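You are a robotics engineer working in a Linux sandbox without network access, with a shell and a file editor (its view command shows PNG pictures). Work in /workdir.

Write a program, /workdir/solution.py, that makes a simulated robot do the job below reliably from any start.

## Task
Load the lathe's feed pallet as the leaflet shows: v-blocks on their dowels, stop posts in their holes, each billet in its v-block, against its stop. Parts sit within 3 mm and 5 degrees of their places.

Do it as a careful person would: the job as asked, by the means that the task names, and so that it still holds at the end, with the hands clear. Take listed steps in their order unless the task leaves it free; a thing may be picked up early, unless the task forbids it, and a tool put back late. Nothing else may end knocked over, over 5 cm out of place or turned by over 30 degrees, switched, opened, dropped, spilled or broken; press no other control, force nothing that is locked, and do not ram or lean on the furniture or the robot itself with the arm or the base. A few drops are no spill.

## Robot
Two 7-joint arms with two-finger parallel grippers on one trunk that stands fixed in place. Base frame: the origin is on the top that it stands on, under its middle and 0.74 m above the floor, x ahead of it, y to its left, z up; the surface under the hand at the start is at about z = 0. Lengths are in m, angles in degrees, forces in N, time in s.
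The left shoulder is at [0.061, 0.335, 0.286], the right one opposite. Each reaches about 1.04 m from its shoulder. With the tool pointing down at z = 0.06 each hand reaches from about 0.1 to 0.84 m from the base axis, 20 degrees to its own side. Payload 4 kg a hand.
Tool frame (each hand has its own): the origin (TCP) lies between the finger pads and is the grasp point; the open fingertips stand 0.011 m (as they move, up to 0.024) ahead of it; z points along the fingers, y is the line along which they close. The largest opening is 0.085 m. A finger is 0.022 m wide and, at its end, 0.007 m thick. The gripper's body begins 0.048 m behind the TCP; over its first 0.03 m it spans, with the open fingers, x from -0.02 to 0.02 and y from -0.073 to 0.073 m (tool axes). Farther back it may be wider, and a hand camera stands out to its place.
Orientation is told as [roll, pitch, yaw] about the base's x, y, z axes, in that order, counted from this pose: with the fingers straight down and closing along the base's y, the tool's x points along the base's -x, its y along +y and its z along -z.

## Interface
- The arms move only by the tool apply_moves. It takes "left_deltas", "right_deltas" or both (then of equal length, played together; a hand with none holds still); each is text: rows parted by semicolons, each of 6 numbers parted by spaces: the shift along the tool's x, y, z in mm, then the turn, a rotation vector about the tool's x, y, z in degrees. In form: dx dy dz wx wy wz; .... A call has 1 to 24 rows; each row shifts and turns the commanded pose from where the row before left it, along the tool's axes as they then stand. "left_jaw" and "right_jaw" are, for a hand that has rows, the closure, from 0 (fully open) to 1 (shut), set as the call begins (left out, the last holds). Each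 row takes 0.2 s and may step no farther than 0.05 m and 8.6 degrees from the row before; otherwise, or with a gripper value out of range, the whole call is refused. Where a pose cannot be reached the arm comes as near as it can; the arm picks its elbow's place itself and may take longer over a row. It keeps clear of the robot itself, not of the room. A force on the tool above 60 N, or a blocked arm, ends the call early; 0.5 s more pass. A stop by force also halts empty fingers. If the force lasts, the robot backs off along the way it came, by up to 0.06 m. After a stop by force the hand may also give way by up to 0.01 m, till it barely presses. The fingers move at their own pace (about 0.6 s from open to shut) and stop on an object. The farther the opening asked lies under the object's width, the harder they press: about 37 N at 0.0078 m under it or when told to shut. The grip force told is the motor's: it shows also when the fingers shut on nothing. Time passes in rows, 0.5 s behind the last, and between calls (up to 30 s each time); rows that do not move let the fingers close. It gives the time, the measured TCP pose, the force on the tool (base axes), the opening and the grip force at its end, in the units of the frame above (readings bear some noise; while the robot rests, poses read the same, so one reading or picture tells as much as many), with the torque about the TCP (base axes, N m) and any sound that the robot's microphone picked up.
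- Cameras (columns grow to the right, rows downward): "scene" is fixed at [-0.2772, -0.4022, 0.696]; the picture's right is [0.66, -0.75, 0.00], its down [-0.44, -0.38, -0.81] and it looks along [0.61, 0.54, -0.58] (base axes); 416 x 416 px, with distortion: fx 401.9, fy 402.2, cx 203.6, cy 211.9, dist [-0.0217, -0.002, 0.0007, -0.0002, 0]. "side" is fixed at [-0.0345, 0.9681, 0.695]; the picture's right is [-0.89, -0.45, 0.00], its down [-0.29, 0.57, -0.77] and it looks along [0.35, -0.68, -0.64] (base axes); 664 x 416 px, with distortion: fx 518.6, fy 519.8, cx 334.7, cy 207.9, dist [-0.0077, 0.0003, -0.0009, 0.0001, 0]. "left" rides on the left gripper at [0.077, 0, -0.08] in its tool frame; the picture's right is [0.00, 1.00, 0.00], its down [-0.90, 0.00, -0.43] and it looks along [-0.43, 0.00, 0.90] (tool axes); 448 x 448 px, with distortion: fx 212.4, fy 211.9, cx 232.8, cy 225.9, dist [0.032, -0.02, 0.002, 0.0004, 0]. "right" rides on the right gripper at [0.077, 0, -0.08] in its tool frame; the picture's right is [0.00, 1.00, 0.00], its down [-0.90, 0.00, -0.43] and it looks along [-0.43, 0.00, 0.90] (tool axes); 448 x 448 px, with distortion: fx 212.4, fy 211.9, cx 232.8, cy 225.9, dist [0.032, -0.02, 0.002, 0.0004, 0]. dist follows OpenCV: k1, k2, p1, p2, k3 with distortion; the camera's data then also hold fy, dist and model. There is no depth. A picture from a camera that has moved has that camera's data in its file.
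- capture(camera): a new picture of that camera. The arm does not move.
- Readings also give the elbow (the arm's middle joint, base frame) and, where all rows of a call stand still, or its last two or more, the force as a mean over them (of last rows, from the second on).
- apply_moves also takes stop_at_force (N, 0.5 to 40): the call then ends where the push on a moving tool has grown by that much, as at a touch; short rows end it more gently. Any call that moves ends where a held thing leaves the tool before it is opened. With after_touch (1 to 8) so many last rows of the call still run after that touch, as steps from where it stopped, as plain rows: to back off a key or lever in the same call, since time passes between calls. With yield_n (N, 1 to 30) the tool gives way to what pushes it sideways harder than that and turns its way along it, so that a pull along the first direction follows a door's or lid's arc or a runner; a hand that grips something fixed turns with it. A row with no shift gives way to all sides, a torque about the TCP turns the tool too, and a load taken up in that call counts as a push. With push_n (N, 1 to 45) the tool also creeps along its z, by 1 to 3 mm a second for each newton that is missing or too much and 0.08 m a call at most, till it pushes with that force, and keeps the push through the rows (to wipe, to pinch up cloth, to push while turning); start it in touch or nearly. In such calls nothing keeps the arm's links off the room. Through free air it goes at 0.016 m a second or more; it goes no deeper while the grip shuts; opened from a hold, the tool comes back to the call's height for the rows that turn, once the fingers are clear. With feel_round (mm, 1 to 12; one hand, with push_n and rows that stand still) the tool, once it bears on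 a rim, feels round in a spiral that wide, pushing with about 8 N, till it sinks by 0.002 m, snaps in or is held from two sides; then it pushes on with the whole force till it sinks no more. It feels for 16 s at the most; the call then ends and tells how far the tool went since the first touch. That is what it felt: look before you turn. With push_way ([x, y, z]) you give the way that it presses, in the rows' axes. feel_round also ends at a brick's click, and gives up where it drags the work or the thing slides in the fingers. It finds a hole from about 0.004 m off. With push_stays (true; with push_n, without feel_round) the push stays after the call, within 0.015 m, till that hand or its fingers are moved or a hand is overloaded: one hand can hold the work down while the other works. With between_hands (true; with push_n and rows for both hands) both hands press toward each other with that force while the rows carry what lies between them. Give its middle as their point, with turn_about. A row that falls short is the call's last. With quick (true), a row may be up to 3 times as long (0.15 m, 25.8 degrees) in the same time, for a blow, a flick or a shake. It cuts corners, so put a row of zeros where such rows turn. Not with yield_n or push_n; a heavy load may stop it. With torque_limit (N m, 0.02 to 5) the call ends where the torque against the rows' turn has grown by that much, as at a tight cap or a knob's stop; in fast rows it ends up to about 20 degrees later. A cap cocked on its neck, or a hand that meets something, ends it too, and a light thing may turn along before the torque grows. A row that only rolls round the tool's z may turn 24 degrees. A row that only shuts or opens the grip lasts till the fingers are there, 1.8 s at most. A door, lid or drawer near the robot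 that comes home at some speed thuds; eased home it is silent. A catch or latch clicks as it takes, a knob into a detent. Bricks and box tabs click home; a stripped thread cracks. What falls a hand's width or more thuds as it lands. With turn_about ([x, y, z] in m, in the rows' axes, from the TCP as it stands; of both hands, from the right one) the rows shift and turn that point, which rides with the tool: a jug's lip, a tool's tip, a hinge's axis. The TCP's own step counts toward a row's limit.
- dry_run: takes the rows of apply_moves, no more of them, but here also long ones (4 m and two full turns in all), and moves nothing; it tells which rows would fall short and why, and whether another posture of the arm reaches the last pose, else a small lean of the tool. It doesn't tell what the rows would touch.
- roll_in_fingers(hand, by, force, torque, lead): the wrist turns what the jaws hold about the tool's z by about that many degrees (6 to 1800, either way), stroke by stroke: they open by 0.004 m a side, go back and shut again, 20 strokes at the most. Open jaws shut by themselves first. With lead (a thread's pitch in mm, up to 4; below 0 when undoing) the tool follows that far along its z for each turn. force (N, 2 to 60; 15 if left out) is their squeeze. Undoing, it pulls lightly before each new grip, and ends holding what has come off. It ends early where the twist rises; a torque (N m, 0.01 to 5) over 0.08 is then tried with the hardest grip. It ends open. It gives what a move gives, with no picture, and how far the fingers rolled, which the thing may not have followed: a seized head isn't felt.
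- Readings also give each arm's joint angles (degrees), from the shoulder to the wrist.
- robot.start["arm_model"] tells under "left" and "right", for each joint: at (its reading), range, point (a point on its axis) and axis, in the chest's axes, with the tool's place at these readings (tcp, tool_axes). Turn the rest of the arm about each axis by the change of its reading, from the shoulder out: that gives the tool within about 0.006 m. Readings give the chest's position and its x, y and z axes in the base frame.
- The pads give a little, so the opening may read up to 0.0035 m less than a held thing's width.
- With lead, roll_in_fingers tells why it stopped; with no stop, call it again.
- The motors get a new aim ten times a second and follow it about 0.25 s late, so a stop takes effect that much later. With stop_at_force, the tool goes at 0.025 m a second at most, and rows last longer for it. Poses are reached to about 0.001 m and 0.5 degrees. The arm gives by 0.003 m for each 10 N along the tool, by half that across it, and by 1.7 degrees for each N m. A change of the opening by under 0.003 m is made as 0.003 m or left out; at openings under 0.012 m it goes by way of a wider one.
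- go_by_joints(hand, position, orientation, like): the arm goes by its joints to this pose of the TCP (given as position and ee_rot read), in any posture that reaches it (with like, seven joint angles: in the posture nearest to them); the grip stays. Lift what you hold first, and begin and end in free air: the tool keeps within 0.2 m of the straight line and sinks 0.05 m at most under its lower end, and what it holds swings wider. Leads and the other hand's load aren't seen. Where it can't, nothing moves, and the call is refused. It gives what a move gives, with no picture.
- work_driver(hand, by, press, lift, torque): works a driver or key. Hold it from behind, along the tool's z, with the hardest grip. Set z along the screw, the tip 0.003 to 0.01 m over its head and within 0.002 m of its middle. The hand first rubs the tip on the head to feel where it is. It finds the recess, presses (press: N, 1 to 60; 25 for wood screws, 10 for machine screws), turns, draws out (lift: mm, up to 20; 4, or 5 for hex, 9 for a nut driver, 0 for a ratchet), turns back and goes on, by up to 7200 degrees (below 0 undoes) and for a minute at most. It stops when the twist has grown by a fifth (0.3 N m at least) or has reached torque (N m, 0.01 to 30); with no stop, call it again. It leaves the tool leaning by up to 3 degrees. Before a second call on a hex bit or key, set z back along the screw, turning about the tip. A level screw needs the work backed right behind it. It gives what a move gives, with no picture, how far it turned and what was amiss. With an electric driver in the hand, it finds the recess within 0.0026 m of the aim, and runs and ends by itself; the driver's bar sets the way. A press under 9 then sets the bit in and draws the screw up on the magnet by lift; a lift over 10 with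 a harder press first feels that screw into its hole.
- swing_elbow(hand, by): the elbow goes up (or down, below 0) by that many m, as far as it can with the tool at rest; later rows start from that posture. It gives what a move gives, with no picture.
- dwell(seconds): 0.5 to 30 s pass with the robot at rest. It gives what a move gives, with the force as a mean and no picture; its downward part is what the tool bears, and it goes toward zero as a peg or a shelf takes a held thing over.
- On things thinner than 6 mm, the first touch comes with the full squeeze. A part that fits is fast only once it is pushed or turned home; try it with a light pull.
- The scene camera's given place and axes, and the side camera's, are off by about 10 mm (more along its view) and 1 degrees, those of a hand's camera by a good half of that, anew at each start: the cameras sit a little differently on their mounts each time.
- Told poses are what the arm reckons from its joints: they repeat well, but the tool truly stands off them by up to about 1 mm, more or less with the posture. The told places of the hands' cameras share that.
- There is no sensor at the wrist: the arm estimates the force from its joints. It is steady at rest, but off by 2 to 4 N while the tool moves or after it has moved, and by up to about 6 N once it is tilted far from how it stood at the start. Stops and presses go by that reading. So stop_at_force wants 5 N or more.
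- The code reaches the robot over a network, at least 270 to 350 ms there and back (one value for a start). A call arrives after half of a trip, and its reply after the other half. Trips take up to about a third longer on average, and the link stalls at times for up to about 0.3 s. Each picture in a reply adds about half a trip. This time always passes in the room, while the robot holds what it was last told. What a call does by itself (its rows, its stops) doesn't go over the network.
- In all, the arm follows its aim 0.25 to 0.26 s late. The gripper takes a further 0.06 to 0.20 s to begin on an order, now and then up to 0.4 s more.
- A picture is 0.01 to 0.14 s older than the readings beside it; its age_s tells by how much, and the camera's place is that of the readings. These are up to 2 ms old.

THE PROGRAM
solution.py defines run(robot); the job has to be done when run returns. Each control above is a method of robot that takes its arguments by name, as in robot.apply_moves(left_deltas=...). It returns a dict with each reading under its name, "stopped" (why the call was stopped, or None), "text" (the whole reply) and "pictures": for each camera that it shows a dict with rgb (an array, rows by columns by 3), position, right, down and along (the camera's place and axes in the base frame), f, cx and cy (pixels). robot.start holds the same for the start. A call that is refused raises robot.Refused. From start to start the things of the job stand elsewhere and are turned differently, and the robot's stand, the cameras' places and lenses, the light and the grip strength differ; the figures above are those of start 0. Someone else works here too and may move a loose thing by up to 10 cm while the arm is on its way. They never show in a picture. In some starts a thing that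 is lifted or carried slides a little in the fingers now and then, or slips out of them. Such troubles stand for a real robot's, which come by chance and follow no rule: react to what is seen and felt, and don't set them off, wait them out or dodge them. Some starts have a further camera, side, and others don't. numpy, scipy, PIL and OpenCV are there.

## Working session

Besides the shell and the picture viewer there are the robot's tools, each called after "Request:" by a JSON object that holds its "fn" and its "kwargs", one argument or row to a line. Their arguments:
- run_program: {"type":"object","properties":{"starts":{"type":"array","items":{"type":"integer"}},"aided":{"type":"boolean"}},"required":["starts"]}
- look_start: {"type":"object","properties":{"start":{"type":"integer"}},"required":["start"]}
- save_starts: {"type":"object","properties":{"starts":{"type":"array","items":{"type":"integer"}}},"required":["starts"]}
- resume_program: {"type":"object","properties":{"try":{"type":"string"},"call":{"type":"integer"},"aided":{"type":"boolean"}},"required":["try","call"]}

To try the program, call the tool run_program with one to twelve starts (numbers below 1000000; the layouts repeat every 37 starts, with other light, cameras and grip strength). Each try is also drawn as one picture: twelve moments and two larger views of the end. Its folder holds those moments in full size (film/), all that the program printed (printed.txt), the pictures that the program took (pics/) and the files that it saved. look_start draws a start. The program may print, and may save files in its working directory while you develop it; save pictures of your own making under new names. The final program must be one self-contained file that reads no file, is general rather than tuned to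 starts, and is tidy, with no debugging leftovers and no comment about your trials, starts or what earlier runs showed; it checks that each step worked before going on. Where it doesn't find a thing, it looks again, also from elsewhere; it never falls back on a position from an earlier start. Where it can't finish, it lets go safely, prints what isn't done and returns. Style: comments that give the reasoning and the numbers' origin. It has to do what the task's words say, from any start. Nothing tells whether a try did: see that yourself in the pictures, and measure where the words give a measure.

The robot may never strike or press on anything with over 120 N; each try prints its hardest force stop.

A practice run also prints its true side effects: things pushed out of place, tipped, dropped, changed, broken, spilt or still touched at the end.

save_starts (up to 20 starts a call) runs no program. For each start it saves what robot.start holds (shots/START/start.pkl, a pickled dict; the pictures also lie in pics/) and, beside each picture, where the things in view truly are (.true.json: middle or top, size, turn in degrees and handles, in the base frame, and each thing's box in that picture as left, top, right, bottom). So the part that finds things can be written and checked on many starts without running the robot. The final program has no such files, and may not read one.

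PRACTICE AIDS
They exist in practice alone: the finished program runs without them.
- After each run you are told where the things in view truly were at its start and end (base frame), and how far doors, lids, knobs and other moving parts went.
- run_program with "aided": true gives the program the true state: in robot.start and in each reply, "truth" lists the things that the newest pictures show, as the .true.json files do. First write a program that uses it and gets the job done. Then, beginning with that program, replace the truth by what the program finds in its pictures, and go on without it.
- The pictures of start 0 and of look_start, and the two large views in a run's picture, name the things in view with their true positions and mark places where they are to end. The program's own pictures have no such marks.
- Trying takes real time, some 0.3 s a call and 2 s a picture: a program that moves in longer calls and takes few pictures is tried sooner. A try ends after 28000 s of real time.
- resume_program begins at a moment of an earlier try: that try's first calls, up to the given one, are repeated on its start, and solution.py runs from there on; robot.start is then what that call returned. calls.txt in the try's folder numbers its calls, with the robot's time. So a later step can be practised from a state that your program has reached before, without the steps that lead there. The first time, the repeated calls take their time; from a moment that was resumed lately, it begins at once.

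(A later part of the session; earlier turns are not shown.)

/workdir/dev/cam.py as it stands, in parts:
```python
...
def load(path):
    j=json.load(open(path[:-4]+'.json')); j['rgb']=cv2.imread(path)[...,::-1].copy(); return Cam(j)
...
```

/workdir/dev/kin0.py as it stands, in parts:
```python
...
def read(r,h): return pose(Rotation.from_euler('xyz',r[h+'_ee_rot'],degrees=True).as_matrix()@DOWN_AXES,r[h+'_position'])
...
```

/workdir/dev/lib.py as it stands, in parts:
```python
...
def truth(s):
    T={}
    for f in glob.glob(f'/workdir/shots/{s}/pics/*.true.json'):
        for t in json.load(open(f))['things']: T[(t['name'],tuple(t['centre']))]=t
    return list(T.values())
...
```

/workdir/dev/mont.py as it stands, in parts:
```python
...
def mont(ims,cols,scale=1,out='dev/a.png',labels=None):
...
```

```bash
cd /workdir && ls . dev dev/parts runs && wc -l dev/*.py dev/parts/*.py
```

```text
.:
dev
pics
runs
shots
solution.py
start0

dev:
a.png
b.png
ba.py
base.py
cam.py
data.py
he0.pkl
kin0.py
lib.py
mont.py
parts
side0.png
side1.png
side2.png
tab.py

dev/parts:
a_head.py
b_geom.py
c_shapes.py
d_view.py

runs:
002_start1
004_start0
005_start0
006_start0
007_start10
007_start5
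008_start0
008_start13
008_start17
008_start23
008_start24
008_start26
008_start28
008_start29
008_start30
008_start32
008_start35
008_start7
   50 dev/ba.py
   27 dev/base.py
   30 dev/cam.py
   15 dev/data.py
   51 dev/kin0.py
   28 dev/lib.py
   14 dev/mont.py
   11 dev/tab.py
   16 dev/parts/a_head.py
  139 dev/parts/b_geom.py
  108 dev/parts/c_shapes.py
  169 dev/parts/d_view.py
  658 total
```

```bash
cd /workdir && cat dev/parts/a_head.py dev/parts/b_geom.py dev/parts/c_shapes.py dev/parts/d_view.py
```

```text
"""Load the lathe's feed pallet: five v-blocks, five stop posts, five billets.

Everything is found with the two hand cameras, by fitting the edges of solid
models to the pictures.  Each part is then fetched with a grip chosen for reach
and clearance, measured again in the fingers above its place, set down against
a force limit and inspected.  Lengths are in m, angles in degrees, forces in N.
"""
import itertools
from functools import lru_cache

import cv2
import numpy as np
from scipy.ndimage import maximum_filter
from scipy.spatial import ConvexHull
from scipy.spatial.transform import Rotation

# ------------------------------------------------------------------ geometry

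X, Y, Z = np.eye(3)
inv = np.linalg.inv
norm = np.linalg.norm


def unit(v):
    return np.asarray(v, float) / np.maximum(norm(v, axis=-1, keepdims=True), 1e-12)


def wrap(angle):
    return (angle + 180) % 360 - 180


def heading(v):
    return np.degrees(np.arctan2(v[1], v[0]))


def angle_about(a, b, axis):
    return np.degrees(np.arctan2(np.cross(a, b) @ axis, a @ b))


def shift(*offset):
    T = np.eye(4)
    T[:3, 3] = np.ravel(offset)
    return T


def turn(vector):
    """Pose that turns by a rotation vector in degrees."""
    T = np.eye(4)
    T[:3, :3] = cv2.Rodrigues(np.radians(np.asarray(vector, float)))[0]
    return T


def twist(T):
    """Shift and rotation vector of a pose, as six numbers."""
    return np.r_[T[:3, 3], Rotation.from_matrix(T[:3, :3]).as_rotvec(degrees=True)]


def untwist(six):
    T = turn(six[3:])
    T[:3, 3] = six[:3]
    return T


def carry(T, points):
    return points @ T[:3, :3].T + T[:3, 3]


def apart(A, B):
    """Distance and angle between two poses."""
    six = twist(inv(A) @ B)
    return norm(six[:3]), norm(six[3:])


def box(xs, ys, zs):
    return np.array(list(itertools.product(xs, ys, zs)), float)


def circle(radius, z, x=0.0, y=0.0, count=24):
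    a = np.linspace(0, 2 * np.pi, count, endpoint=False)
    return np.c_[x + radius * np.cos(a), y + radius * np.sin(a), np.full(count, z)]


def drum(radius, low, high, x=0.0, y=0.0):
    return np.vstack([circle(radius, z, x, y, 16) for z in (low, high)])


class Shape:
    """A rigid thing: convex solids for hiding and clearance, edges for fitting."""

    def __init__(self, *solids):
        self.solids = solids
        self.planes = [np.unique(ConvexHull(s).equations.round(6), axis=0) for s in solids]
        self.corners = np.vstack(solids)
        self.middle = (self.corners.min(0) + self.corners.max(0)) / 2
        self.radius = norm(self.corners - self.middle, axis=1).max()
        self.edges = np.empty((0, 9))   # point, direction, way to the brighter side (or 0)
        self.barrel = None              # radius, bottom and top of a round side along z
        self._skin = None

    def add_line(self, *corners, step=0.003):
        """Straight edges; their ends are left out, as corners are rounded."""
        for a, b in zip(np.array(corners[:-1]), np.array(corners[1:])):
            count = max(1, round(norm(b - a) / step) - 1)
            for k in np.arange(1, count + 1) / (count + 1):
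                self.edges = np.vstack([self.edges, np.r_[a + k * (b - a), unit(b - a), 0, 0, 0]])

    def add_circle(self, radius, z, x=0.0, y=0.0, bright=0, count=16):
        """A level round edge; bright is 1 where its outside is brighter, -1 its inside."""
        out = circle(1, 0, count=count)
        rows = np.c_[circle(radius, z, x, y, count), np.cross(Z, out), bright * out]
        self.edges = np.vstack([self.edges, rows])

    def outline(self, eye):
        """The edges, with the two lines along which a round side turns away from eye."""
        if self.barrel is None:
            return self.edges
        radius, low, high = self.barrel
        spread = np.degrees(np.arccos(radius / max(norm(eye[:2]), 1.01 * radius)))
        heights = np.linspace(low, high, int((high - low) / 0.003) + 2)[1:-1]
        rows = np.zeros((2, len(heights), 9))
        for row, a in zip(rows, np.radians(heading(eye) + np.array([-spread, spread]))):
            row[:, :2], row[:, 2], row[:, 5] = (radius * np.cos(a), radius * np.sin(a)), heights, 1
        return np.vstack([self.edges, *rows])

    def distance(self, points):
        """How far points lie outside (never overestimated); below 0 inside."""
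        return np.min([(points @ p[:, :3].T + p[:, 3]).max(1) for p in self.planes], axis=0)

    def hides(self, eye, points, grow):
        """Which points the shape, grown by a margin, hides from eye."""
        hidden = np.zeros(len(points), bool)
        for p in self.planes:
            outside = p[:, :3] @ eye + p[:, 3] - grow
            rate = (points - eye) @ p[:, :3].T + 1e-12
            crossing = -outside / rate
            enter = np.where(rate < 0, crossing, 0).max(1)
            leave = np.where(rate > 0, crossing, 1).min(1)
            hidden |= enter < np.minimum(leave, 1)
        return hidden

    @property
    def skin(self):
        """Points on the surface, about a fifth of each solid's size apart."""
        if self._skin is None:
            weights = np.array([w for w in itertools.product(range(6), repeat=3) if sum(w) == 5]) / 5
            parts = []
            for solid in self.solids:
                points = (weights @ solid[ConvexHull(solid).simplices]).reshape(-1, 3)
                cell = np.clip(np.ptp(solid, axis=0) / 4, 0.002, 0.012)
                parts.append(points[np.unique(np.round(points / cell), axis=0, return_index=True)[1]])
            points = np.vstack(parts)
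            self._skin = points[self.distance(points) > -1e-4]
        return self._skin


# ---------------------------------------------------------------- the things
# Sizes were measured on close pictures of the parts and by touching the bench.

PLATE_TOP = 0.018
DOWEL_TOP = 0.030
PITCH = 0.076                    # between the pallet's stations, along its x
BLOCK_Y = -0.003                 # a v-block's middle on the pallet; its dowels are LUG either side
LUG = 0.028
NEAR_HOLE, FAR_HOLE = 0.045, 0.065
GROOVE = 0.014                   # height of the foot of the 90 degree groove in a v-block
POST_RADIUS, POST_LENGTH, SPIGOT = 0.008, 0.065, 0.015
RACK_TOP, RACK_PITCH = 0.020, 0.044

# The leaflet's plan, stations 1 to 5: v-block and its height; billet, its length and diameter.
PLAN = [("blue", 0.033, "aluminium", 0.120, 0.045),
        ("green", 0.026, "copper", 0.080, 0.028),
        ("red", 0.031, "nylon", 0.120, 0.040),
        ("yellow", 0.028, "steel", 0.080, 0.032),
        ("white", 0.025, "brass", 0.120, 0.025)]


def pallet_shape():
    """Origin on the bench under the middle; x from station 1 to 5, y toward the holes."""
    length, width = 0.196, 0.083
    stations = PITCH * np.arange(-2, 3)
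    dowels = list(itertools.product(stations, (BLOCK_Y - LUG, BLOCK_Y + LUG)))
    shape = Shape(box((-length, length), (-width, width), (0, PLATE_TOP)),
                  *(drum(0.004, PLATE_TOP, DOWEL_TOP, x, y) for x, y in dowels))
    rim = [(-length, -width), (length, -width), (length, width), (-length, width), (-length, -width)]
    for z in (0, PLATE_TOP):
        shape.add_line(*((x, y, z) for x, y in rim), step=0.012)
    for x, y in itertools.product(stations, (NEAR_HOLE, FAR_HOLE)):     # the white rings
        shape.add_circle(0.0086, PLATE_TOP, x, y, bright=-1)
        shape.add_circle(0.0056, PLATE_TOP, x, y, bright=1)
    return shape


def block_shape(height):
    """Origin under the middle; the groove and the two lugs lie along y."""
    side, end, lug_side, lug_end, lug_top = 0.024, 0.020, 0.015, 0.037, 0.006
    mouth = height - GROOVE
    halves = [np.array([(s * x, y, z) for y in (-end, end) for x, z in
                        ((0, 0), (side, 0), (side, height), (mouth, height), (0, GROOVE))]) for s in (-1, 1)]
    shape = Shape(*halves, box((-lug_side, lug_side), (-lug_end, lug_end), (0, lug_top)))
    for s, t in itertools.product((-1, 1), repeat=2):
        def line(*corners):
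            shape.add_line(*((s * x, t * y, z) for x, y, z in corners))
        line((0, end, GROOVE), (mouth, end, height), (side, end, height), (side, end, 0), (lug_side, end, 0))
        for x, z in ((side, 0), (side, height), (mouth, height)):
            line((x, 0, z), (x, end, z))
        for z in (0, lug_top):
            line((lug_side, end, z), (lug_side, lug_end - 0.002, z))
            line((lug_side - 0.002, lug_end, z), (0, lug_end, z))
    for y in (-LUG, LUG):
        shape.add_circle(0.0045, lug_top, 0, y, bright=1)
    return shape


def billet_shape(length, diameter):
    """Origin in the middle, axis along z."""
    shape = Shape(drum(diameter / 2, -length / 2, length / 2))
    shape.barrel = (diameter / 2, -length / 2, length / 2)
    for z in (-length / 2, length / 2):
        shape.add_circle(diameter / 2 - 0.0003, z, count=32)
    return shape


def post_shape():
    """Origin at the shoulder that the post stands on, axis along z, spigot below."""
    top = POST_LENGTH - SPIGOT
    shape = Shape(drum(POST_RADIUS, 0, top), drum(0.005, -SPIGOT, 0))
    shape.barrel = (POST_RADIUS, 0, top)
    for z in (0, top):
        shape.add_circle(POST_RADIUS - 0.0003, z, count=20)
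    return shape


def fingertip(gap):
    """How far the fingertips stand ahead of the TCP: they swing on 57 mm links."""
    return np.sqrt(0.05715 ** 2 - (gap / 2 - 0.0049) ** 2) - 0.0326


@lru_cache(maxsize=None)
def hand_shape(gap_mm):
    """The gripper, its camera and the wrist, in the tool frame."""
    pad, tip = gap_mm / 2000, fingertip(gap_mm / 1000)
    finger = [(pad, tip), (pad + 0.007, tip), (pad + 0.012, tip - 0.009),
              (pad + 0.015, tip - 0.038), (pad, tip - 0.038)]
    knuckle = [(pad + 0.002, tip - 0.038), (pad + 0.015, tip - 0.038), (pad + 0.031, tip - 0.047),
               (pad + 0.031, tip - 0.056), (pad + 0.002, tip - 0.056)]
    links = [(pad + 0.001, tip - 0.052), (pad + 0.031, tip - 0.052), (0.068, -0.070),
             (0.068, -0.093), (0.006, -0.080)]
    solids = [np.array([(x, s * y, z) for x in (-half, half) for y, z in profile])
              for s in (-1, 1) for profile, half in ((finger, 0.011), (knuckle, 0.014), (links, 0.020))]
    palm = np.vstack([box((-0.02, 0.02), (-0.02, 0.02), (-0.062,)), drum(0.039, -0.145, -0.085)])
    return Shape(*solids, palm,
                 box((-0.060, -0.035), (-0.022, 0.022), (-0.118, -0.075)),     # box opposite the camera
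                 box((0.030, 0.078), (-0.047, 0.047), (-0.175, -0.135)),       # the wrist's own sensor head
                 drum(0.040, -0.340, -0.145),
                 box((0.035, 0.102), (-0.022, 0.022), (-0.112, -0.072)))       # camera on its bracket


@lru_cache(maxsize=None)
def finger_shape(gap_mm):
    """The part of the hand that its own camera sees."""
    return Shape(*hand_shape(gap_mm).solids[:7])


# -------------------------------------------------------------------- seeing

# The hand camera in the tool frame as the robot tells it; calibrate() finds the true offset.
CAMERA = shift(0.0772, 0, -0.080) @ turn(-25.52 * Y) @ turn(90 * Z)


class View:
    """A hand camera's picture, with where the hand stood and what it held."""

    def __init__(self, picture, gap, mount, held=None):
        told = shift(picture["position"])
        axes = np.array([picture[k] for k in ("right", "down", "along")], float).T
        told[:3, :3] = Rotation.from_matrix(axes).as_matrix()
        self.hand = told @ inv(CAMERA)
        self.mount = mount                # shared with the arm, so that calibration reaches older views
        self.fingers = finger_shape(round(gap * 1000))
        self.held = held                  # (shape, pose in the tool frame) or None
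        self.focal = np.array([picture["f"], picture.get("fy", picture["f"])])
        self.centre = np.array([picture["cx"], picture["cy"]])
        self.dist = np.array(picture.get("dist", np.zeros(5)), float)
        self.rgb = cv2.GaussianBlur(np.asarray(picture["rgb"], np.float32), (0, 0), 0.5)
        self.size = np.array(self.rgb.shape[1::-1])

    @property
    def eye(self):
        return self.hand @ self.mount

    def pixels(self, points):
        """Where points of the camera's frame show."""
        x, y = (points[:, :2] / np.maximum(points[:, 2:], 1e-3)).T
        k1, k2, p1, p2, k3 = self.dist
        r = np.minimum(x * x + y * y, 2.5)          # the lens model holds only within the picture
        gain = 1 + r * (k1 + r * (k2 + r * k3))
        return self.centre + self.focal * np.c_[x * gain + 2 * p1 * x * y + p2 * (r + 2 * x * x),
                                                y * gain + 2 * p2 * x * y + p1 * (r + 2 * y * y)]

    def project(self, points):
        return self.pixels(carry(inv(self.eye), points))

    def sees(self, points, others=()):
        """Which points of the base frame are in the picture and not behind fingers or others."""
        uv = self.project(points)
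        seen = ((uv > 3) & (uv < self.size - 4)).all(1)
        eye = self.eye[:3, 3]
        screens = [(self.fingers, self.hand), *others]
        if self.held:
            screens.append((self.held[0], self.hand @ self.held[1]))
        for shape, T in screens:
            # only sight lines that pass through the thing's bounding sphere need the exact test
            toward, rays = carry(T, shape.middle) - eye, points - eye
            along = np.clip(rays @ toward / (rays * rays).sum(1), 0, 1)
            near = seen & (norm(rays * along[:, None] - toward, axis=1) < shape.radius + 0.002)
            if near.any():
                back = inv(T)
                seen[near] = ~shape.hides(carry(back, eye), carry(back, points[near]), 0.0012)
        return seen


def sample(image, uv):
    """Image values at positions given as an array of rows by columns by 2."""
    return cv2.remap(image, np.asarray(uv, np.float32), None, cv2.INTER_LINEAR, None, cv2.BORDER_REPLICATE)


STEP = 0.5          # pixels between the samples across an edge


def edge_profiles(view, shape, placed, steps, others, reach):
    """Contrast across each visible model edge, and how each parameter would move that edge.

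    placed is the shape's pose in the camera's frame; steps are the same after a
    small change of each parameter in turn.
    """
    eye = inv(placed)[:3, 3]
    edges = shape.outline(eye)
    edges = edges[~shape.hides(eye, edges[:, :3], -0.0005)]
    edges = edges[view.sees(carry(view.eye @ placed, edges[:, :3]), others)]
    if not len(edges):
        return np.empty((0, int(2 * reach / STEP) + 1)), np.empty((0, len(steps)))
    points = edges[:, :3]
    uv = view.pixels(carry(placed, points))
    along = unit(view.pixels(carry(placed, points + 1e-4 * edges[:, 3:6])) - uv)
    across = along[:, ::-1] * [1, -1]
    sign = np.sign(((view.pixels(carry(placed, points + 1e-4 * edges[:, 6:])) - uv) * across).sum(1))
    offsets = np.arange(-reach - 1, reach + 1 + STEP / 2, STEP)
    line = uv[:, None] + offsets[:, None] * across[:, None]
    colours = sum(sample(view.rgb, line + k * along[:, None]) for k in (-1, 0, 1)) / 3
    rise = colours[:, 4:] - colours[:, :-4]
    # Contrast is judged against the local brightness, so that dim and bright pictures read alike.
    contrast = norm(rise, axis=2) / (norm(colours, axis=2).mean(1, keepdims=True) + 60)
    contrast[sign[:, None] * rise.sum(2) < 0] = 0
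    moves = np.array([((view.pixels(carry(T, points)) - uv) * across).sum(1) for T in steps]).T
    return contrast, moves


def strength(contrast):
    """0 for picture grain, near 1 for any real edge, so that no single edge outvotes the rest."""
    return contrast ** 2 / (contrast ** 2 + 0.07 ** 2)


def fit_edges(views, shape, place, count, others=(), search=True):
    """Fit parameters so that the shape's edges fall on edges of the pictures.

    place(parameters, view) is the shape's pose in that camera's frame.  The
    parameters are scaled so that 1 is their expected size.  Returns them, the
    share of visible edge points that found an edge, and the number of these points.
    """
    def measure(x, reach):
        parts = [edge_profiles(v, shape, place(x, v), [place(x + 0.01 * e, v) for e in np.eye(count)],
                               others, reach) for v in views]
        return np.vstack([p[0] for p in parts]), np.vstack([p[1] for p in parts]) / 0.01

    x = np.zeros(count)
    contrast, moves = measure(x, 2)
    if len(moves) < 12:
        return x, 0.0, len(moves)
    random = np.random.default_rng(0)
    for spread in (1.0, 0.35) if search else ():
        # Try many poses on the stored profiles; blurred profiles give wide basins first.
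        reach = int(np.clip(2.5 * spread * np.median(norm(moves, axis=1)), 3, 30))
        contrast, moves = measure(x, reach)
        if len(moves) < 12:
            return x, 0.0, len(moves)
        votes = strength(contrast)
        votes = (votes - 0.5 * votes.mean(1, keepdims=True)).astype(np.float32)
        best = np.zeros((1, count))
        for scale in spread * np.array([1, 0.45, 0.2, 0.09]):
            soft = np.pad(cv2.GaussianBlur(votes, (0, 1), max(0.6, 0.2 * reach * scale / spread) / STEP),
                          ((0, 0), (1, 1)))
            tries = best[random.integers(len(best), size=500)] + scale * random.normal(size=(500, count))
            tries = np.vstack([best, tries])
            index = np.clip(np.rint((tries @ moves.T + reach) / STEP) + 1, 0, soft.shape[1] - 1).astype(int)
            worth = soft[np.arange(len(soft)), index].mean(1) - 0.002 * ((x + tries) ** 2).sum(1)
            best = tries[np.argsort(-worth)[:10]]
        x = x + best[0]
    for width in (1.5, 1.0, 0.6, 0.5):
        contrast, moves = measure(x, 3)
        if len(moves) < 12:
            return x, 0.0, len(moves)
        before, here, after = contrast[:, :-2], contrast[:, 1:-1], contrast[:, 2:]
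        offset = STEP * (np.arange(here.shape[1]) + 1
                         + (after - before) / np.maximum(2 * (2 * here - before - after), 1e-6)) - 3
        weight = np.where((here > before) & (here >= after), strength(here), 0)
        pick = (np.arange(len(here)), (weight / (1 + (offset / (2 * width)) ** 2)).argmax(1))
        offset, weight = np.clip(offset[pick], -4, 4), weight[pick]
        step = np.zeros(count)
        for _ in range(4):
            w = weight / (1 + ((offset - moves @ step) / width) ** 2) ** 2
            step = np.linalg.solve(moves.T @ (w[:, None] * moves) + np.eye(count), moves.T @ (w * offset) - x)
        x = x + step
    support = weight * np.exp(-((offset - moves @ step) / 1.3) ** 2)
    return x, support.mean(), len(support)


def fit_pose(views, shape, start, doubt, others=(), search=True, axes=None):
    """Refine a pose.  doubt is its uncertainty along and about axes (the base's if left out)."""
    free = np.flatnonzero(doubt)
    scale = np.diag(doubt)[free]
    frame = np.eye(4) if axes is None else axes.copy()
    frame[:3, 3] = carry(start, shape.middle)
    rest = inv(frame) @ start

    def moved(x):
        return frame @ untwist(x @ scale) @ rest

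    back = {view: inv(view.eye) for view in views}
    x, support, points = fit_edges(views, shape, lambda x, v: back[v] @ moved(x), len(free), others, search)
    return moved(x), support, points
```

```bash
cd /workdir && cat dev/lib.py dev/data.py dev/mont.py dev/kin0.py solution.py
```

```text
import glob,pickle,sys,json,time
sys.path.insert(0,'/workdir/dev')
from mont import mont
for _f in sorted(glob.glob('/workdir/dev/parts/*.py')): exec(compile(open(_f).read(),_f,'exec'))
def draw(view,items,sc=3,crop=True,others=(),pad=14):
    im=cv2.resize(view.rgb[...,::-1].clip(0,255).astype(np.uint8),None,fx=sc,fy=sc,interpolation=cv2.INTER_CUBIC); alls=[]
    for shape,T in items:
        eye=carry(inv(T),view.eye[:3,3]); e=shape.outline(eye)[:,:3] if len(shape.edges) else shape.skin
        e=e[~shape.hides(eye,e,-0.0005)]; p=carry(T,e)
        if len(shape.edges): p=p[view.sees(p,others)]
        uv=view.project(p); alls.append(uv)
        for u,v in (uv+.5)*sc-.5:
            if abs(u)<9999 and abs(v)<9999: cv2.circle(im,(int(round(u)),int(round(v))),1,(255,0,255),-1)
    if crop:
        uv=np.vstack(alls)
        if len(uv):
            a=np.clip(uv.min(0)-pad,0,440).astype(int)*sc; b=np.clip(uv.max(0)+pad,8,448).astype(int)*sc; im=im[a[1]:b[1],a[0]:b[0]]
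    return im
def truth(s):
    T={}
    for f in glob.glob(f'/workdir/shots/{s}/pics/*.true.json'):
        for t in json.load(open(f))['things']: T[(t['name'],tuple(t['centre']))]=t
    return list(T.values())
def tpose(t):
    c=np.array(t['centre']); n=t['name']
    if 'billet' in n: return shift(c)@turn(t['yaw']*Z)@turn(90*Y)
    if 'post' in n: return shift(c[0],c[1],t['foot_top_z'][0]+SPIGOT)
    return shift(c[0],c[1],t['foot_top_z'][0])@turn(t['yaw']*Z)
exec(open('/workdir/dev/lib.py').read())
def dataset():
    for f in sorted(glob.glob('/workdir/runs/00[78]*/shots.pkl')):
        s=int(f.split('start')[1].split('/')[0]); S=pickle.load(open(f,'rb')); M={h:CAMERA.copy() for h in('left','right')}
        V=[]
        for tag,h,p,gap,_ in S:
            v=View(p,gap,M[h]); v.tag=tag; v.side=h; V.append(v)
        yield s,V,M,truth(s)
def truecal(V,M,T):
    P=[tpose(t) for t in T if 'pallet' in t['name']][0]; pal=pallet_shape(); out=[]
    for h in M:
        vs=[v for v in V if v.side==h and v.tag=='calib']
        sc=np.array([.004]*3+[.5]*3+[.002,.002,.0005,.5]); f=lambda x:(CAMERA@untwist((x*sc)[:6]),P@untwist(np.r_[(x*sc)[6:9],0,0,x[9]*sc[9]]))
        x,s,n=fit_edges(vs,pal,lambda x,v:inv(v.hand@f(x)[0])@f(x)[1],10); M[h][:]=f(x)[0]; out.append(((x*sc*np.array([1e3]*3+[1]*3+[1e3]*3+[1])).round(1),round(s,2)))
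    return out
import cv2,sys,numpy as np
def mont(ims,cols,scale=1,out='dev/a.png',labels=None):
    o=[]
    for i,a in enumerate(ims):
        if isinstance(a,str): a=cv2.imread(a)
        a=cv2.resize(a,None,fx=scale,fy=scale,interpolation=cv2.INTER_CUBIC if scale>1 else cv2.INTER_AREA)
        if labels: cv2.putText(a,str(labels[i]),(3,16),0,0.55,(0,0,255),2)
        o.append(a)
    H=max(a.shape[0] for a in o);W=max(a.shape[1] for a in o)
    o=[cv2.copyMakeBorder(a,0,H-a.shape[0],0,W-a.shape[1],0) for a in o]
    while len(o)%cols:o.append(np.zeros_like(o[0]))
    cv2.imwrite(out,np.vstack([np.hstack(o[i:i+cols]) for i in range(0,len(o),cols)]))
if __name__=='__main__':
    f=sys.argv[3:]; mont(f,int(sys.argv[1]),float(sys.argv[2]),labels=[x.split('/')[-1][:-4] for x in f])
import numpy as np, pickle, cv2
from scipy.spatial.transform import Rotation
UP=np.array([0,0,1.]); DOWN_AXES=np.diag([-1.,1,-1])
def turn(v): return Rotation.from_rotvec(v).as_matrix()
def rz(a): return turn([0,0,np.radians(a)])
def ry(a): return turn([0,np.radians(a),0])
def pose(R=np.eye(3),p=(0,0,0)):
    T=np.eye(4); T[:3,:3]=R; T[:3,3]=p; return T
def unit(v): return np.asarray(v)/max(np.linalg.norm(v),1e-12)
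def wrap(a): return (a+180)%360-180
def ang(a,b,ax): return np.degrees(np.arctan2(np.cross(a,b)@ax,a@b))
SH={'left':np.array([.06,.33,.2857]),'right':np.array([.06,-.33,.2857])}; SG={'left':1,'right':-1}
def posture(side,T):
    S=SH[side]; W=T[:3,3]-.3095*T[:3,2]; v=W-S; d=np.linalg.norm(v); L1,L2=.4208,.3143
    a=np.arccos(np.clip((L1*L1+d*d-L2*L2)/(2*L1*d),-1,1)); n=unit(np.cross(UP,v)); E=S+L1*(np.cos(a)*v/d+np.sin(a)*np.cross(v/d,n))
    u=unit(E-S); f=unit(W-E); a6=unit(np.cross(f,T[:3,2])); s=SG[side]
    return np.array([-s*np.degrees(np.arctan2(v[1],v[0])),ang(UP,u,n),0,ang(u,f,n),s*ang(n,a6,f),ang(f,T[:3,2],a6),s*ang(-a6,T[:3,1],T[:3,2])])
def split(R):
    ax=np.cross(-UP,R[:,2]); t=unit(ax)*np.arccos(np.clip(-R[2,2],-1,1)); M=turn(-t)@R@DOWN_AXES
    return np.degrees(np.arctan2(M[1,0],M[0,0])),t
def tool(p,yaw,tilt=0): return pose(rz(yaw)@ry(-tilt)@DOWN_AXES,p)
def read(r,h): return pose(Rotation.from_euler('xyz',r[h+'_ee_rot'],degrees=True).as_matrix()@DOWN_AXES,r[h+'_position'])
class Arm:
    def __init__(s,robot,h): s.r=robot; s.h=h; s.last=robot.start; s.aim=read(s.last,h); s.shots=[]
    def joints(s,T):
        s.last=s.r.go_by_joints(hand=s.h,position=T[:3,3].tolist(),orientation=Rotation.from_matrix(T[:3,:3]@DOWN_AXES).as_euler('xyz',degrees=True).tolist(),like=posture(s.h,T).tolist()); s.aim=T.copy(); s.chk()
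    def chk(s):
        m=read(s.last,s.h); e=np.linalg.norm(m[:3,3]-s.aim[:3,3]); ea=np.degrees(Rotation.from_matrix(m[:3,:3].T@s.aim[:3,:3]).magnitude())
        print(s.h,s.last['time'],np.round(s.aim[:3,3],3),'err %.1f %.1f'%(e*1e3,ea),np.round(s.last[s.h+'_joint angles']).astype(int),np.round(posture(s.h,m)).astype(int),s.last['stopped'] or '',[k for k in s.last if 'short' in k])
        if e>0.003 or ea>1.5: s.aim=m
    def go(s,T,jaw=None,**kw):
        A=s.aim; y0,t0=split(A[:3,:3]); y1,t1=split(T[:3,:3]); S=SH[s.h]
        pol=lambda X:(np.hypot(*(X[:2,3]-S[:2])),np.degrees(np.arctan2(*(X[:2,3]-S[:2])[::-1])))
        (r0,a0),(r1,a1)=pol(A),pol(T)
        q=SG[s.h]*s.last[s.h+'_joint angles'][6]; rel0=180-q+wrap(y0-a0-(180-q)); rel1=(y1-a1)%360
        dy=rel1-rel0+a1-a0
        n=int(max(1,np.ceil((np.linalg.norm(T[:3,3]-A[:3,3])*1.2)/0.04),np.ceil((abs(dy)+np.degrees(np.linalg.norm(t1-t0)))/8)))
        P=[A]
        for k in np.arange(1,n+1)/n:
            r=r0+(r1-r0)*k; a=a0+(a1-a0)*k
            P.append(pose(turn(t0+(t1-t0)*k)@rz(y0+dy*k)@DOWN_AXES,[S[0]+r*np.cos(np.radians(a)),S[1]+r*np.sin(np.radians(a)),A[2,3]+(T[2,3]-A[2,3])*k]))
        rows=[]
        for a,b in zip(P,P[1:]):
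            D=np.linalg.inv(a)@b; rows.append(' '.join('%.3f'%v for v in np.r_[D[:3,3]*1e3,Rotation.from_matrix(D[:3,:3]).as_rotvec(degrees=True)]))
        for i in range(0,n,24):
            a={s.h+'_deltas':';'.join(rows[i:i+24])}
            if jaw is not None: a[s.h+'_jaw']=jaw
            s.last=s.r.apply_moves(**a,**kw)
        s.aim=T.copy(); s.chk()
    def snap(s,tag):
        r=s.r.capture(camera=s.h); p=r['pictures'][s.h]; s.shots.append((tag,s.h,p,s.last[s.h+'_finger_gap'],r.get('truth')))
import numpy as np, pickle, cv2
from scipy.spatial.transform import Rotation
UP=np.array([0,0,1.]); DOWN_AXES=np.diag([-1.,1,-1])
def turn(v): return Rotation.from_rotvec(v).as_matrix()
def rz(a): return turn([0,0,np.radians(a)])
def ry(a): return turn([0,np.radians(a),0])
def pose(R=np.eye(3),p=(0,0,0)):
    T=np.eye(4); T[:3,:3]=R; T[:3,3]=p; return T
def unit(v): return np.asarray(v)/max(np.linalg.norm(v),1e-12)
def wrap(a): return (a+180)%360-180
def ang(a,b,ax): return np.degrees(np.arctan2(np.cross(a,b)@ax,a@b))
SH={'left':np.array([.06,.33,.2857]),'right':np.array([.06,-.33,.2857])}; SG={'left':1,'right':-1}
def posture(side,T):
    S=SH[side]; W=T[:3,3]-.3095*T[:3,2]; v=W-S; d=np.linalg.norm(v); L1,L2=.4208,.3143
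    a=np.arccos(np.clip((L1*L1+d*d-L2*L2)/(2*L1*d),-1,1)); n=unit(np.cross(UP,v)); E=S+L1*(np.cos(a)*v/d+np.sin(a)*np.cross(v/d,n))
    u=unit(E-S); f=unit(W-E); a6=unit(np.cross(f,T[:3,2])); s=SG[side]
    return np.array([-s*np.degrees(np.arctan2(v[1],v[0])),ang(UP,u,n),0,ang(u,f,n),s*ang(n,a6,f),ang(f,T[:3,2],a6),s*ang(-a6,T[:3,1],T[:3,2])])
def split(R):
    ax=np.cross(-UP,R[:,2]); t=unit(ax)*np.arccos(np.clip(-R[2,2],-1,1)); M=turn(-t)@R@DOWN_AXES
    return np.degrees(np.arctan2(M[1,0],M[0,0])),t
def tool(p,yaw,tilt=0): return pose(rz(yaw)@ry(-tilt)@DOWN_AXES,p)
def read(r,h): return pose(Rotation.from_euler('xyz',r[h+'_ee_rot'],degrees=True).as_matrix()@DOWN_AXES,r[h+'_position'])
class Arm:
    def __init__(s,robot,h): s.r=robot; s.h=h; s.last=robot.start; s.aim=read(s.last,h); s.shots=[]
    def joints(s,T):
        s.last=s.r.go_by_joints(hand=s.h,position=T[:3,3].tolist(),orientation=Rotation.from_matrix(T[:3,:3]@DOWN_AXES).as_euler('xyz',degrees=True).tolist(),like=posture(s.h,T).tolist()); s.aim=T.copy(); s.chk()
    def chk(s):
        m=read(s.last,s.h); e=np.linalg.norm(m[:3,3]-s.aim[:3,3]); ea=np.degrees(Rotation.from_matrix(m[:3,:3].T@s.aim[:3,:3]).magnitude())
        print(s.h,s.last['time'],np.round(s.aim[:3,3],3),'err %.1f %.1f'%(e*1e3,ea),np.round(s.last[s.h+'_joint angles']).astype(int),np.round(posture(s.h,m)).astype(int),s.last['stopped'] or '',[k for k in s.last if 'short' in k])
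        if e>0.003 or ea>1.5: s.aim=m
    def go(s,T,jaw=None,**kw):
        A=s.aim; y0,t0=split(A[:3,:3]); y1,t1=split(T[:3,:3]); S=SH[s.h]
        pol=lambda X:(np.hypot(*(X[:2,3]-S[:2])),np.degrees(np.arctan2(*(X[:2,3]-S[:2])[::-1])))
        (r0,a0),(r1,a1)=pol(A),pol(T)
        q=SG[s.h]*s.last[s.h+'_joint angles'][6]; rel0=180-q+wrap(y0-a0-(180-q)); rel1=(y1-a1)%360
        dy=rel1-rel0+a1-a0
        n=int(max(1,np.ceil((np.linalg.norm(T[:3,3]-A[:3,3])*1.2)/0.04),np.ceil((abs(dy)+np.degrees(np.linalg.norm(t1-t0)))/8)))
        P=[A]
        for k in np.arange(1,n+1)/n:
            r=r0+(r1-r0)*k; a=a0+(a1-a0)*k
            P.append(pose(turn(t0+(t1-t0)*k)@rz(y0+dy*k)@DOWN_AXES,[S[0]+r*np.cos(np.radians(a)),S[1]+r*np.sin(np.radians(a)),A[2,3]+(T[2,3]-A[2,3])*k]))
        rows=[]
        for a,b in zip(P,P[1:]):
            D=np.linalg.inv(a)@b; rows.append(' '.join('%.3f'%v for v in np.r_[D[:3,3]*1e3,Rotation.from_matrix(D[:3,:3]).as_rotvec(degrees=True)]))
        for i in range(0,n,24):
            a={s.h+'_deltas':';'.join(rows[i:i+24])}
            if jaw is not None: a[s.h+'_jaw']=jaw
            s.last=s.r.apply_moves(**a,**kw)
        s.aim=T.copy(); s.chk()
    def snap(s,tag):
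        r=s.r.capture(camera=s.h); p=r['pictures'][s.h]; s.shots.append((tag,s.h,p,s.last[s.h+'_finger_gap'],r.get('truth')))
def run(robot):
    A={h:Arm(robot,h) for h in('left','right')}
    P=[t for t in robot.start['truth'] if t['name']=='pallet plate'][0]['centre']
    for h,a in A.items():
        s=SG[h]; T=a.aim.copy(); T[:3,3]=[0.40,s*0.27,0.40]
        D=a.aim[:3,:3].T@(T[:3,3]-a.aim[:3,3])*1e3/8
        a.last=robot.apply_moves(**{h+'_deltas':';'.join(['%.2f %.2f %.2f 0 0 0'%tuple(D)]*8)}); a.aim=T
        a.joints(tool([0.40,s*0.29,0.40],s*20))
    for h,a in A.items():
        s=SG[h]
        for p,yaw,tilt in(([0.40,s*0.29,0.40],s*20,0),([0.40,s*0.29,0.40],s*100,-10),([0.32,s*0.22,0.38],s*180,-10),([0.42,s*0.12,0.36],s*250,-15)):
            a.go(tool(p,yaw,tilt)); a.snap('survey')
        a.go(tool([0.36,s*0.30,0.42],s*180))
    for h,a in A.items():
        s=SG[h]; c=np.array([max(P[0],0.3),P[1]-(0.05 if h=='right' or P[0]<0.35 else 0),0.018]); az=np.degrees(np.arctan2(*(c-SH[h])[1::-1]))
        a.go(tool([c[0]+0.03,c[1]-0.03,0.3],az+180))
        for rel,z in((180,0.2),(290,0.13),(180,0.10),(70,0.13)):
            a.go(tool([c[0],c[1],z],az+rel)); a.snap('calib')
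        a.go(tool([c[0]+0.03,c[1]-0.03,0.3],az+180))
        a.go(tool([0.36,s*0.30,0.42],s*180))
    pickle.dump(A['left'].shots+A['right'].shots,open('shots.pkl','wb'))
    print('\n'*3+' '*3000)
```

View /workdir/start0/pics/000_side.png

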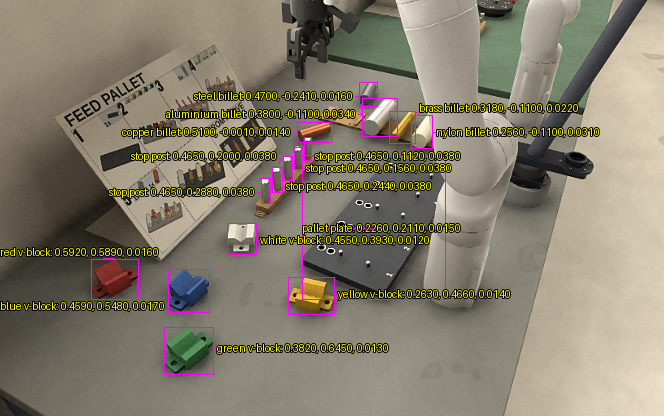

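```bash
cd /workdir && python3 -c "
exec(open('dev/data.py').read())
S=pickle.load(open('runs/008_start13/shots.pkl','rb'))
mont([p['rgb'][...,::-1].copy() for t,h,p,g,_ in S if t=='survey'],4,1)
for t in truth(13): print(t)
"
```

```text
{'name': 'pallet plate', 'centre': [0.222, 0.216, 0.015], 'size': [0.392, 0.166, 0.03], 'yaw': 95.0, 'tilt': 0, 'foot_top_z': [0.0, 0.03], 'box': [186, -23, 474, 27]}
{'name': 'blue v-block', 'centre': [0.448, 0.471, 0.017], 'size': [0.048, 0.074, 0.033], 'yaw': -100.0, 'tilt': 0, 'foot_top_z': [0.0, 0.033], 'box': [448, 88, 483, 142]}
{'name': 'stop post', 'centre': [0.465, 0.288, 0.038], 'size': [0.016, 0.016, 0.065], 'yaw': -90.0, 'tilt': 0, 'foot_top_z': [0.005, 0.07], 'box': [356, 122, 387, 134]}
{'name': 'aluminium billet', 'centre': [0.341, -0.098, 0.032], 'size': [0.12, 0.045, 0.045], 'yaw': -100.0, 'tilt': 18, 'foot_top_z': [0.0, 0.064], 'box': [30, -9, 147, 60]}
{'name': 'green v-block', 'centre': [0.342, 0.693, 0.013], 'size': [0.048, 0.074, 0.026], 'yaw': -106.0, 'tilt': 0, 'foot_top_z': [0.0, 0.026]}
{'name': 'stop post', 'centre': [0.465, 0.244, 0.038], 'size': [0.016, 0.016, 0.065], 'yaw': -90.0, 'tilt': 0, 'foot_top_z': [0.005, 0.07], 'box': [328, 123, 355, 135]}
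{'name': 'copper billet', 'centre': [0.512, -0.219, 0.014], 'size': [0.08, 0.028, 0.028], 'yaw': -40.0, 'tilt': 0, 'foot_top_z': [0.0, 0.028], 'box': [39, 135, 77, 183]}
{'name': 'red v-block', 'centre': [0.511, 0.592, 0.016], 'size': [0.048, 0.074, 0.031], 'yaw': -20.0, 'tilt': 0, 'foot_top_z': [0.0, 0.031]}
{'name': 'stop post', 'centre': [0.465, 0.2, 0.038], 'size': [0.016, 0.016, 0.065], 'yaw': -90.0, 'tilt': 0, 'foot_top_z': [0.005, 0.07], 'box': [301, 123, 323, 135]}
{'name': 'nylon billet', 'centre': [0.208, -0.216, 0.02], 'size': [0.12, 0.04, 0.04], 'yaw': -2.0, 'tilt': 165, 'foot_top_z': [-0.004, 0.045]}
{'name': 'yellow v-block', 'centre': [0.31, 0.48, 0.014], 'size': [0.048, 0.074, 0.028], 'yaw': -71.0, 'tilt': 0, 'foot_top_z': [0.0, 0.028]}
{'name': 'stop post', 'centre': [0.465, 0.156, 0.038], 'size': [0.016, 0.016, 0.065], 'yaw': -90.0, 'tilt': 0, 'foot_top_z': [0.005, 0.07], 'box': [273, 123, 291, 136]}
{'name': 'steel billet', 'centre': [0.595, -0.103, 0.016], 'size': [0.08, 0.032, 0.032], 'yaw': -48.0, 'tilt': 0, 'foot_top_z': [0.0, 0.032], 'box': [115, 185, 156, 225]}
{'name': 'white v-block', 'centre': [0.405, 0.384, 0.012], 'size': [0.048, 0.074, 0.025], 'yaw': -83.0, 'tilt': 0, 'foot_top_z': [0.0, 0.025], 'box': [406, 54, 460, 114]}
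{'name': 'stop post', 'centre': [0.465, 0.112, 0.038], 'size': [0.016, 0.016, 0.065], 'yaw': -90.0, 'tilt': 0, 'foot_top_z': [0.005, 0.07], 'box': [246, 124, 260, 136]}
{'name': 'brass billet', 'centre': [0.289, -0.265, 0.013], 'size': [0.12, 0.025, 0.025], 'yaw': 178.0, 'tilt': 61, 'foot_top_z': [-0.004, 0.03], 'box': [-11, 13, 7, 51]}
```

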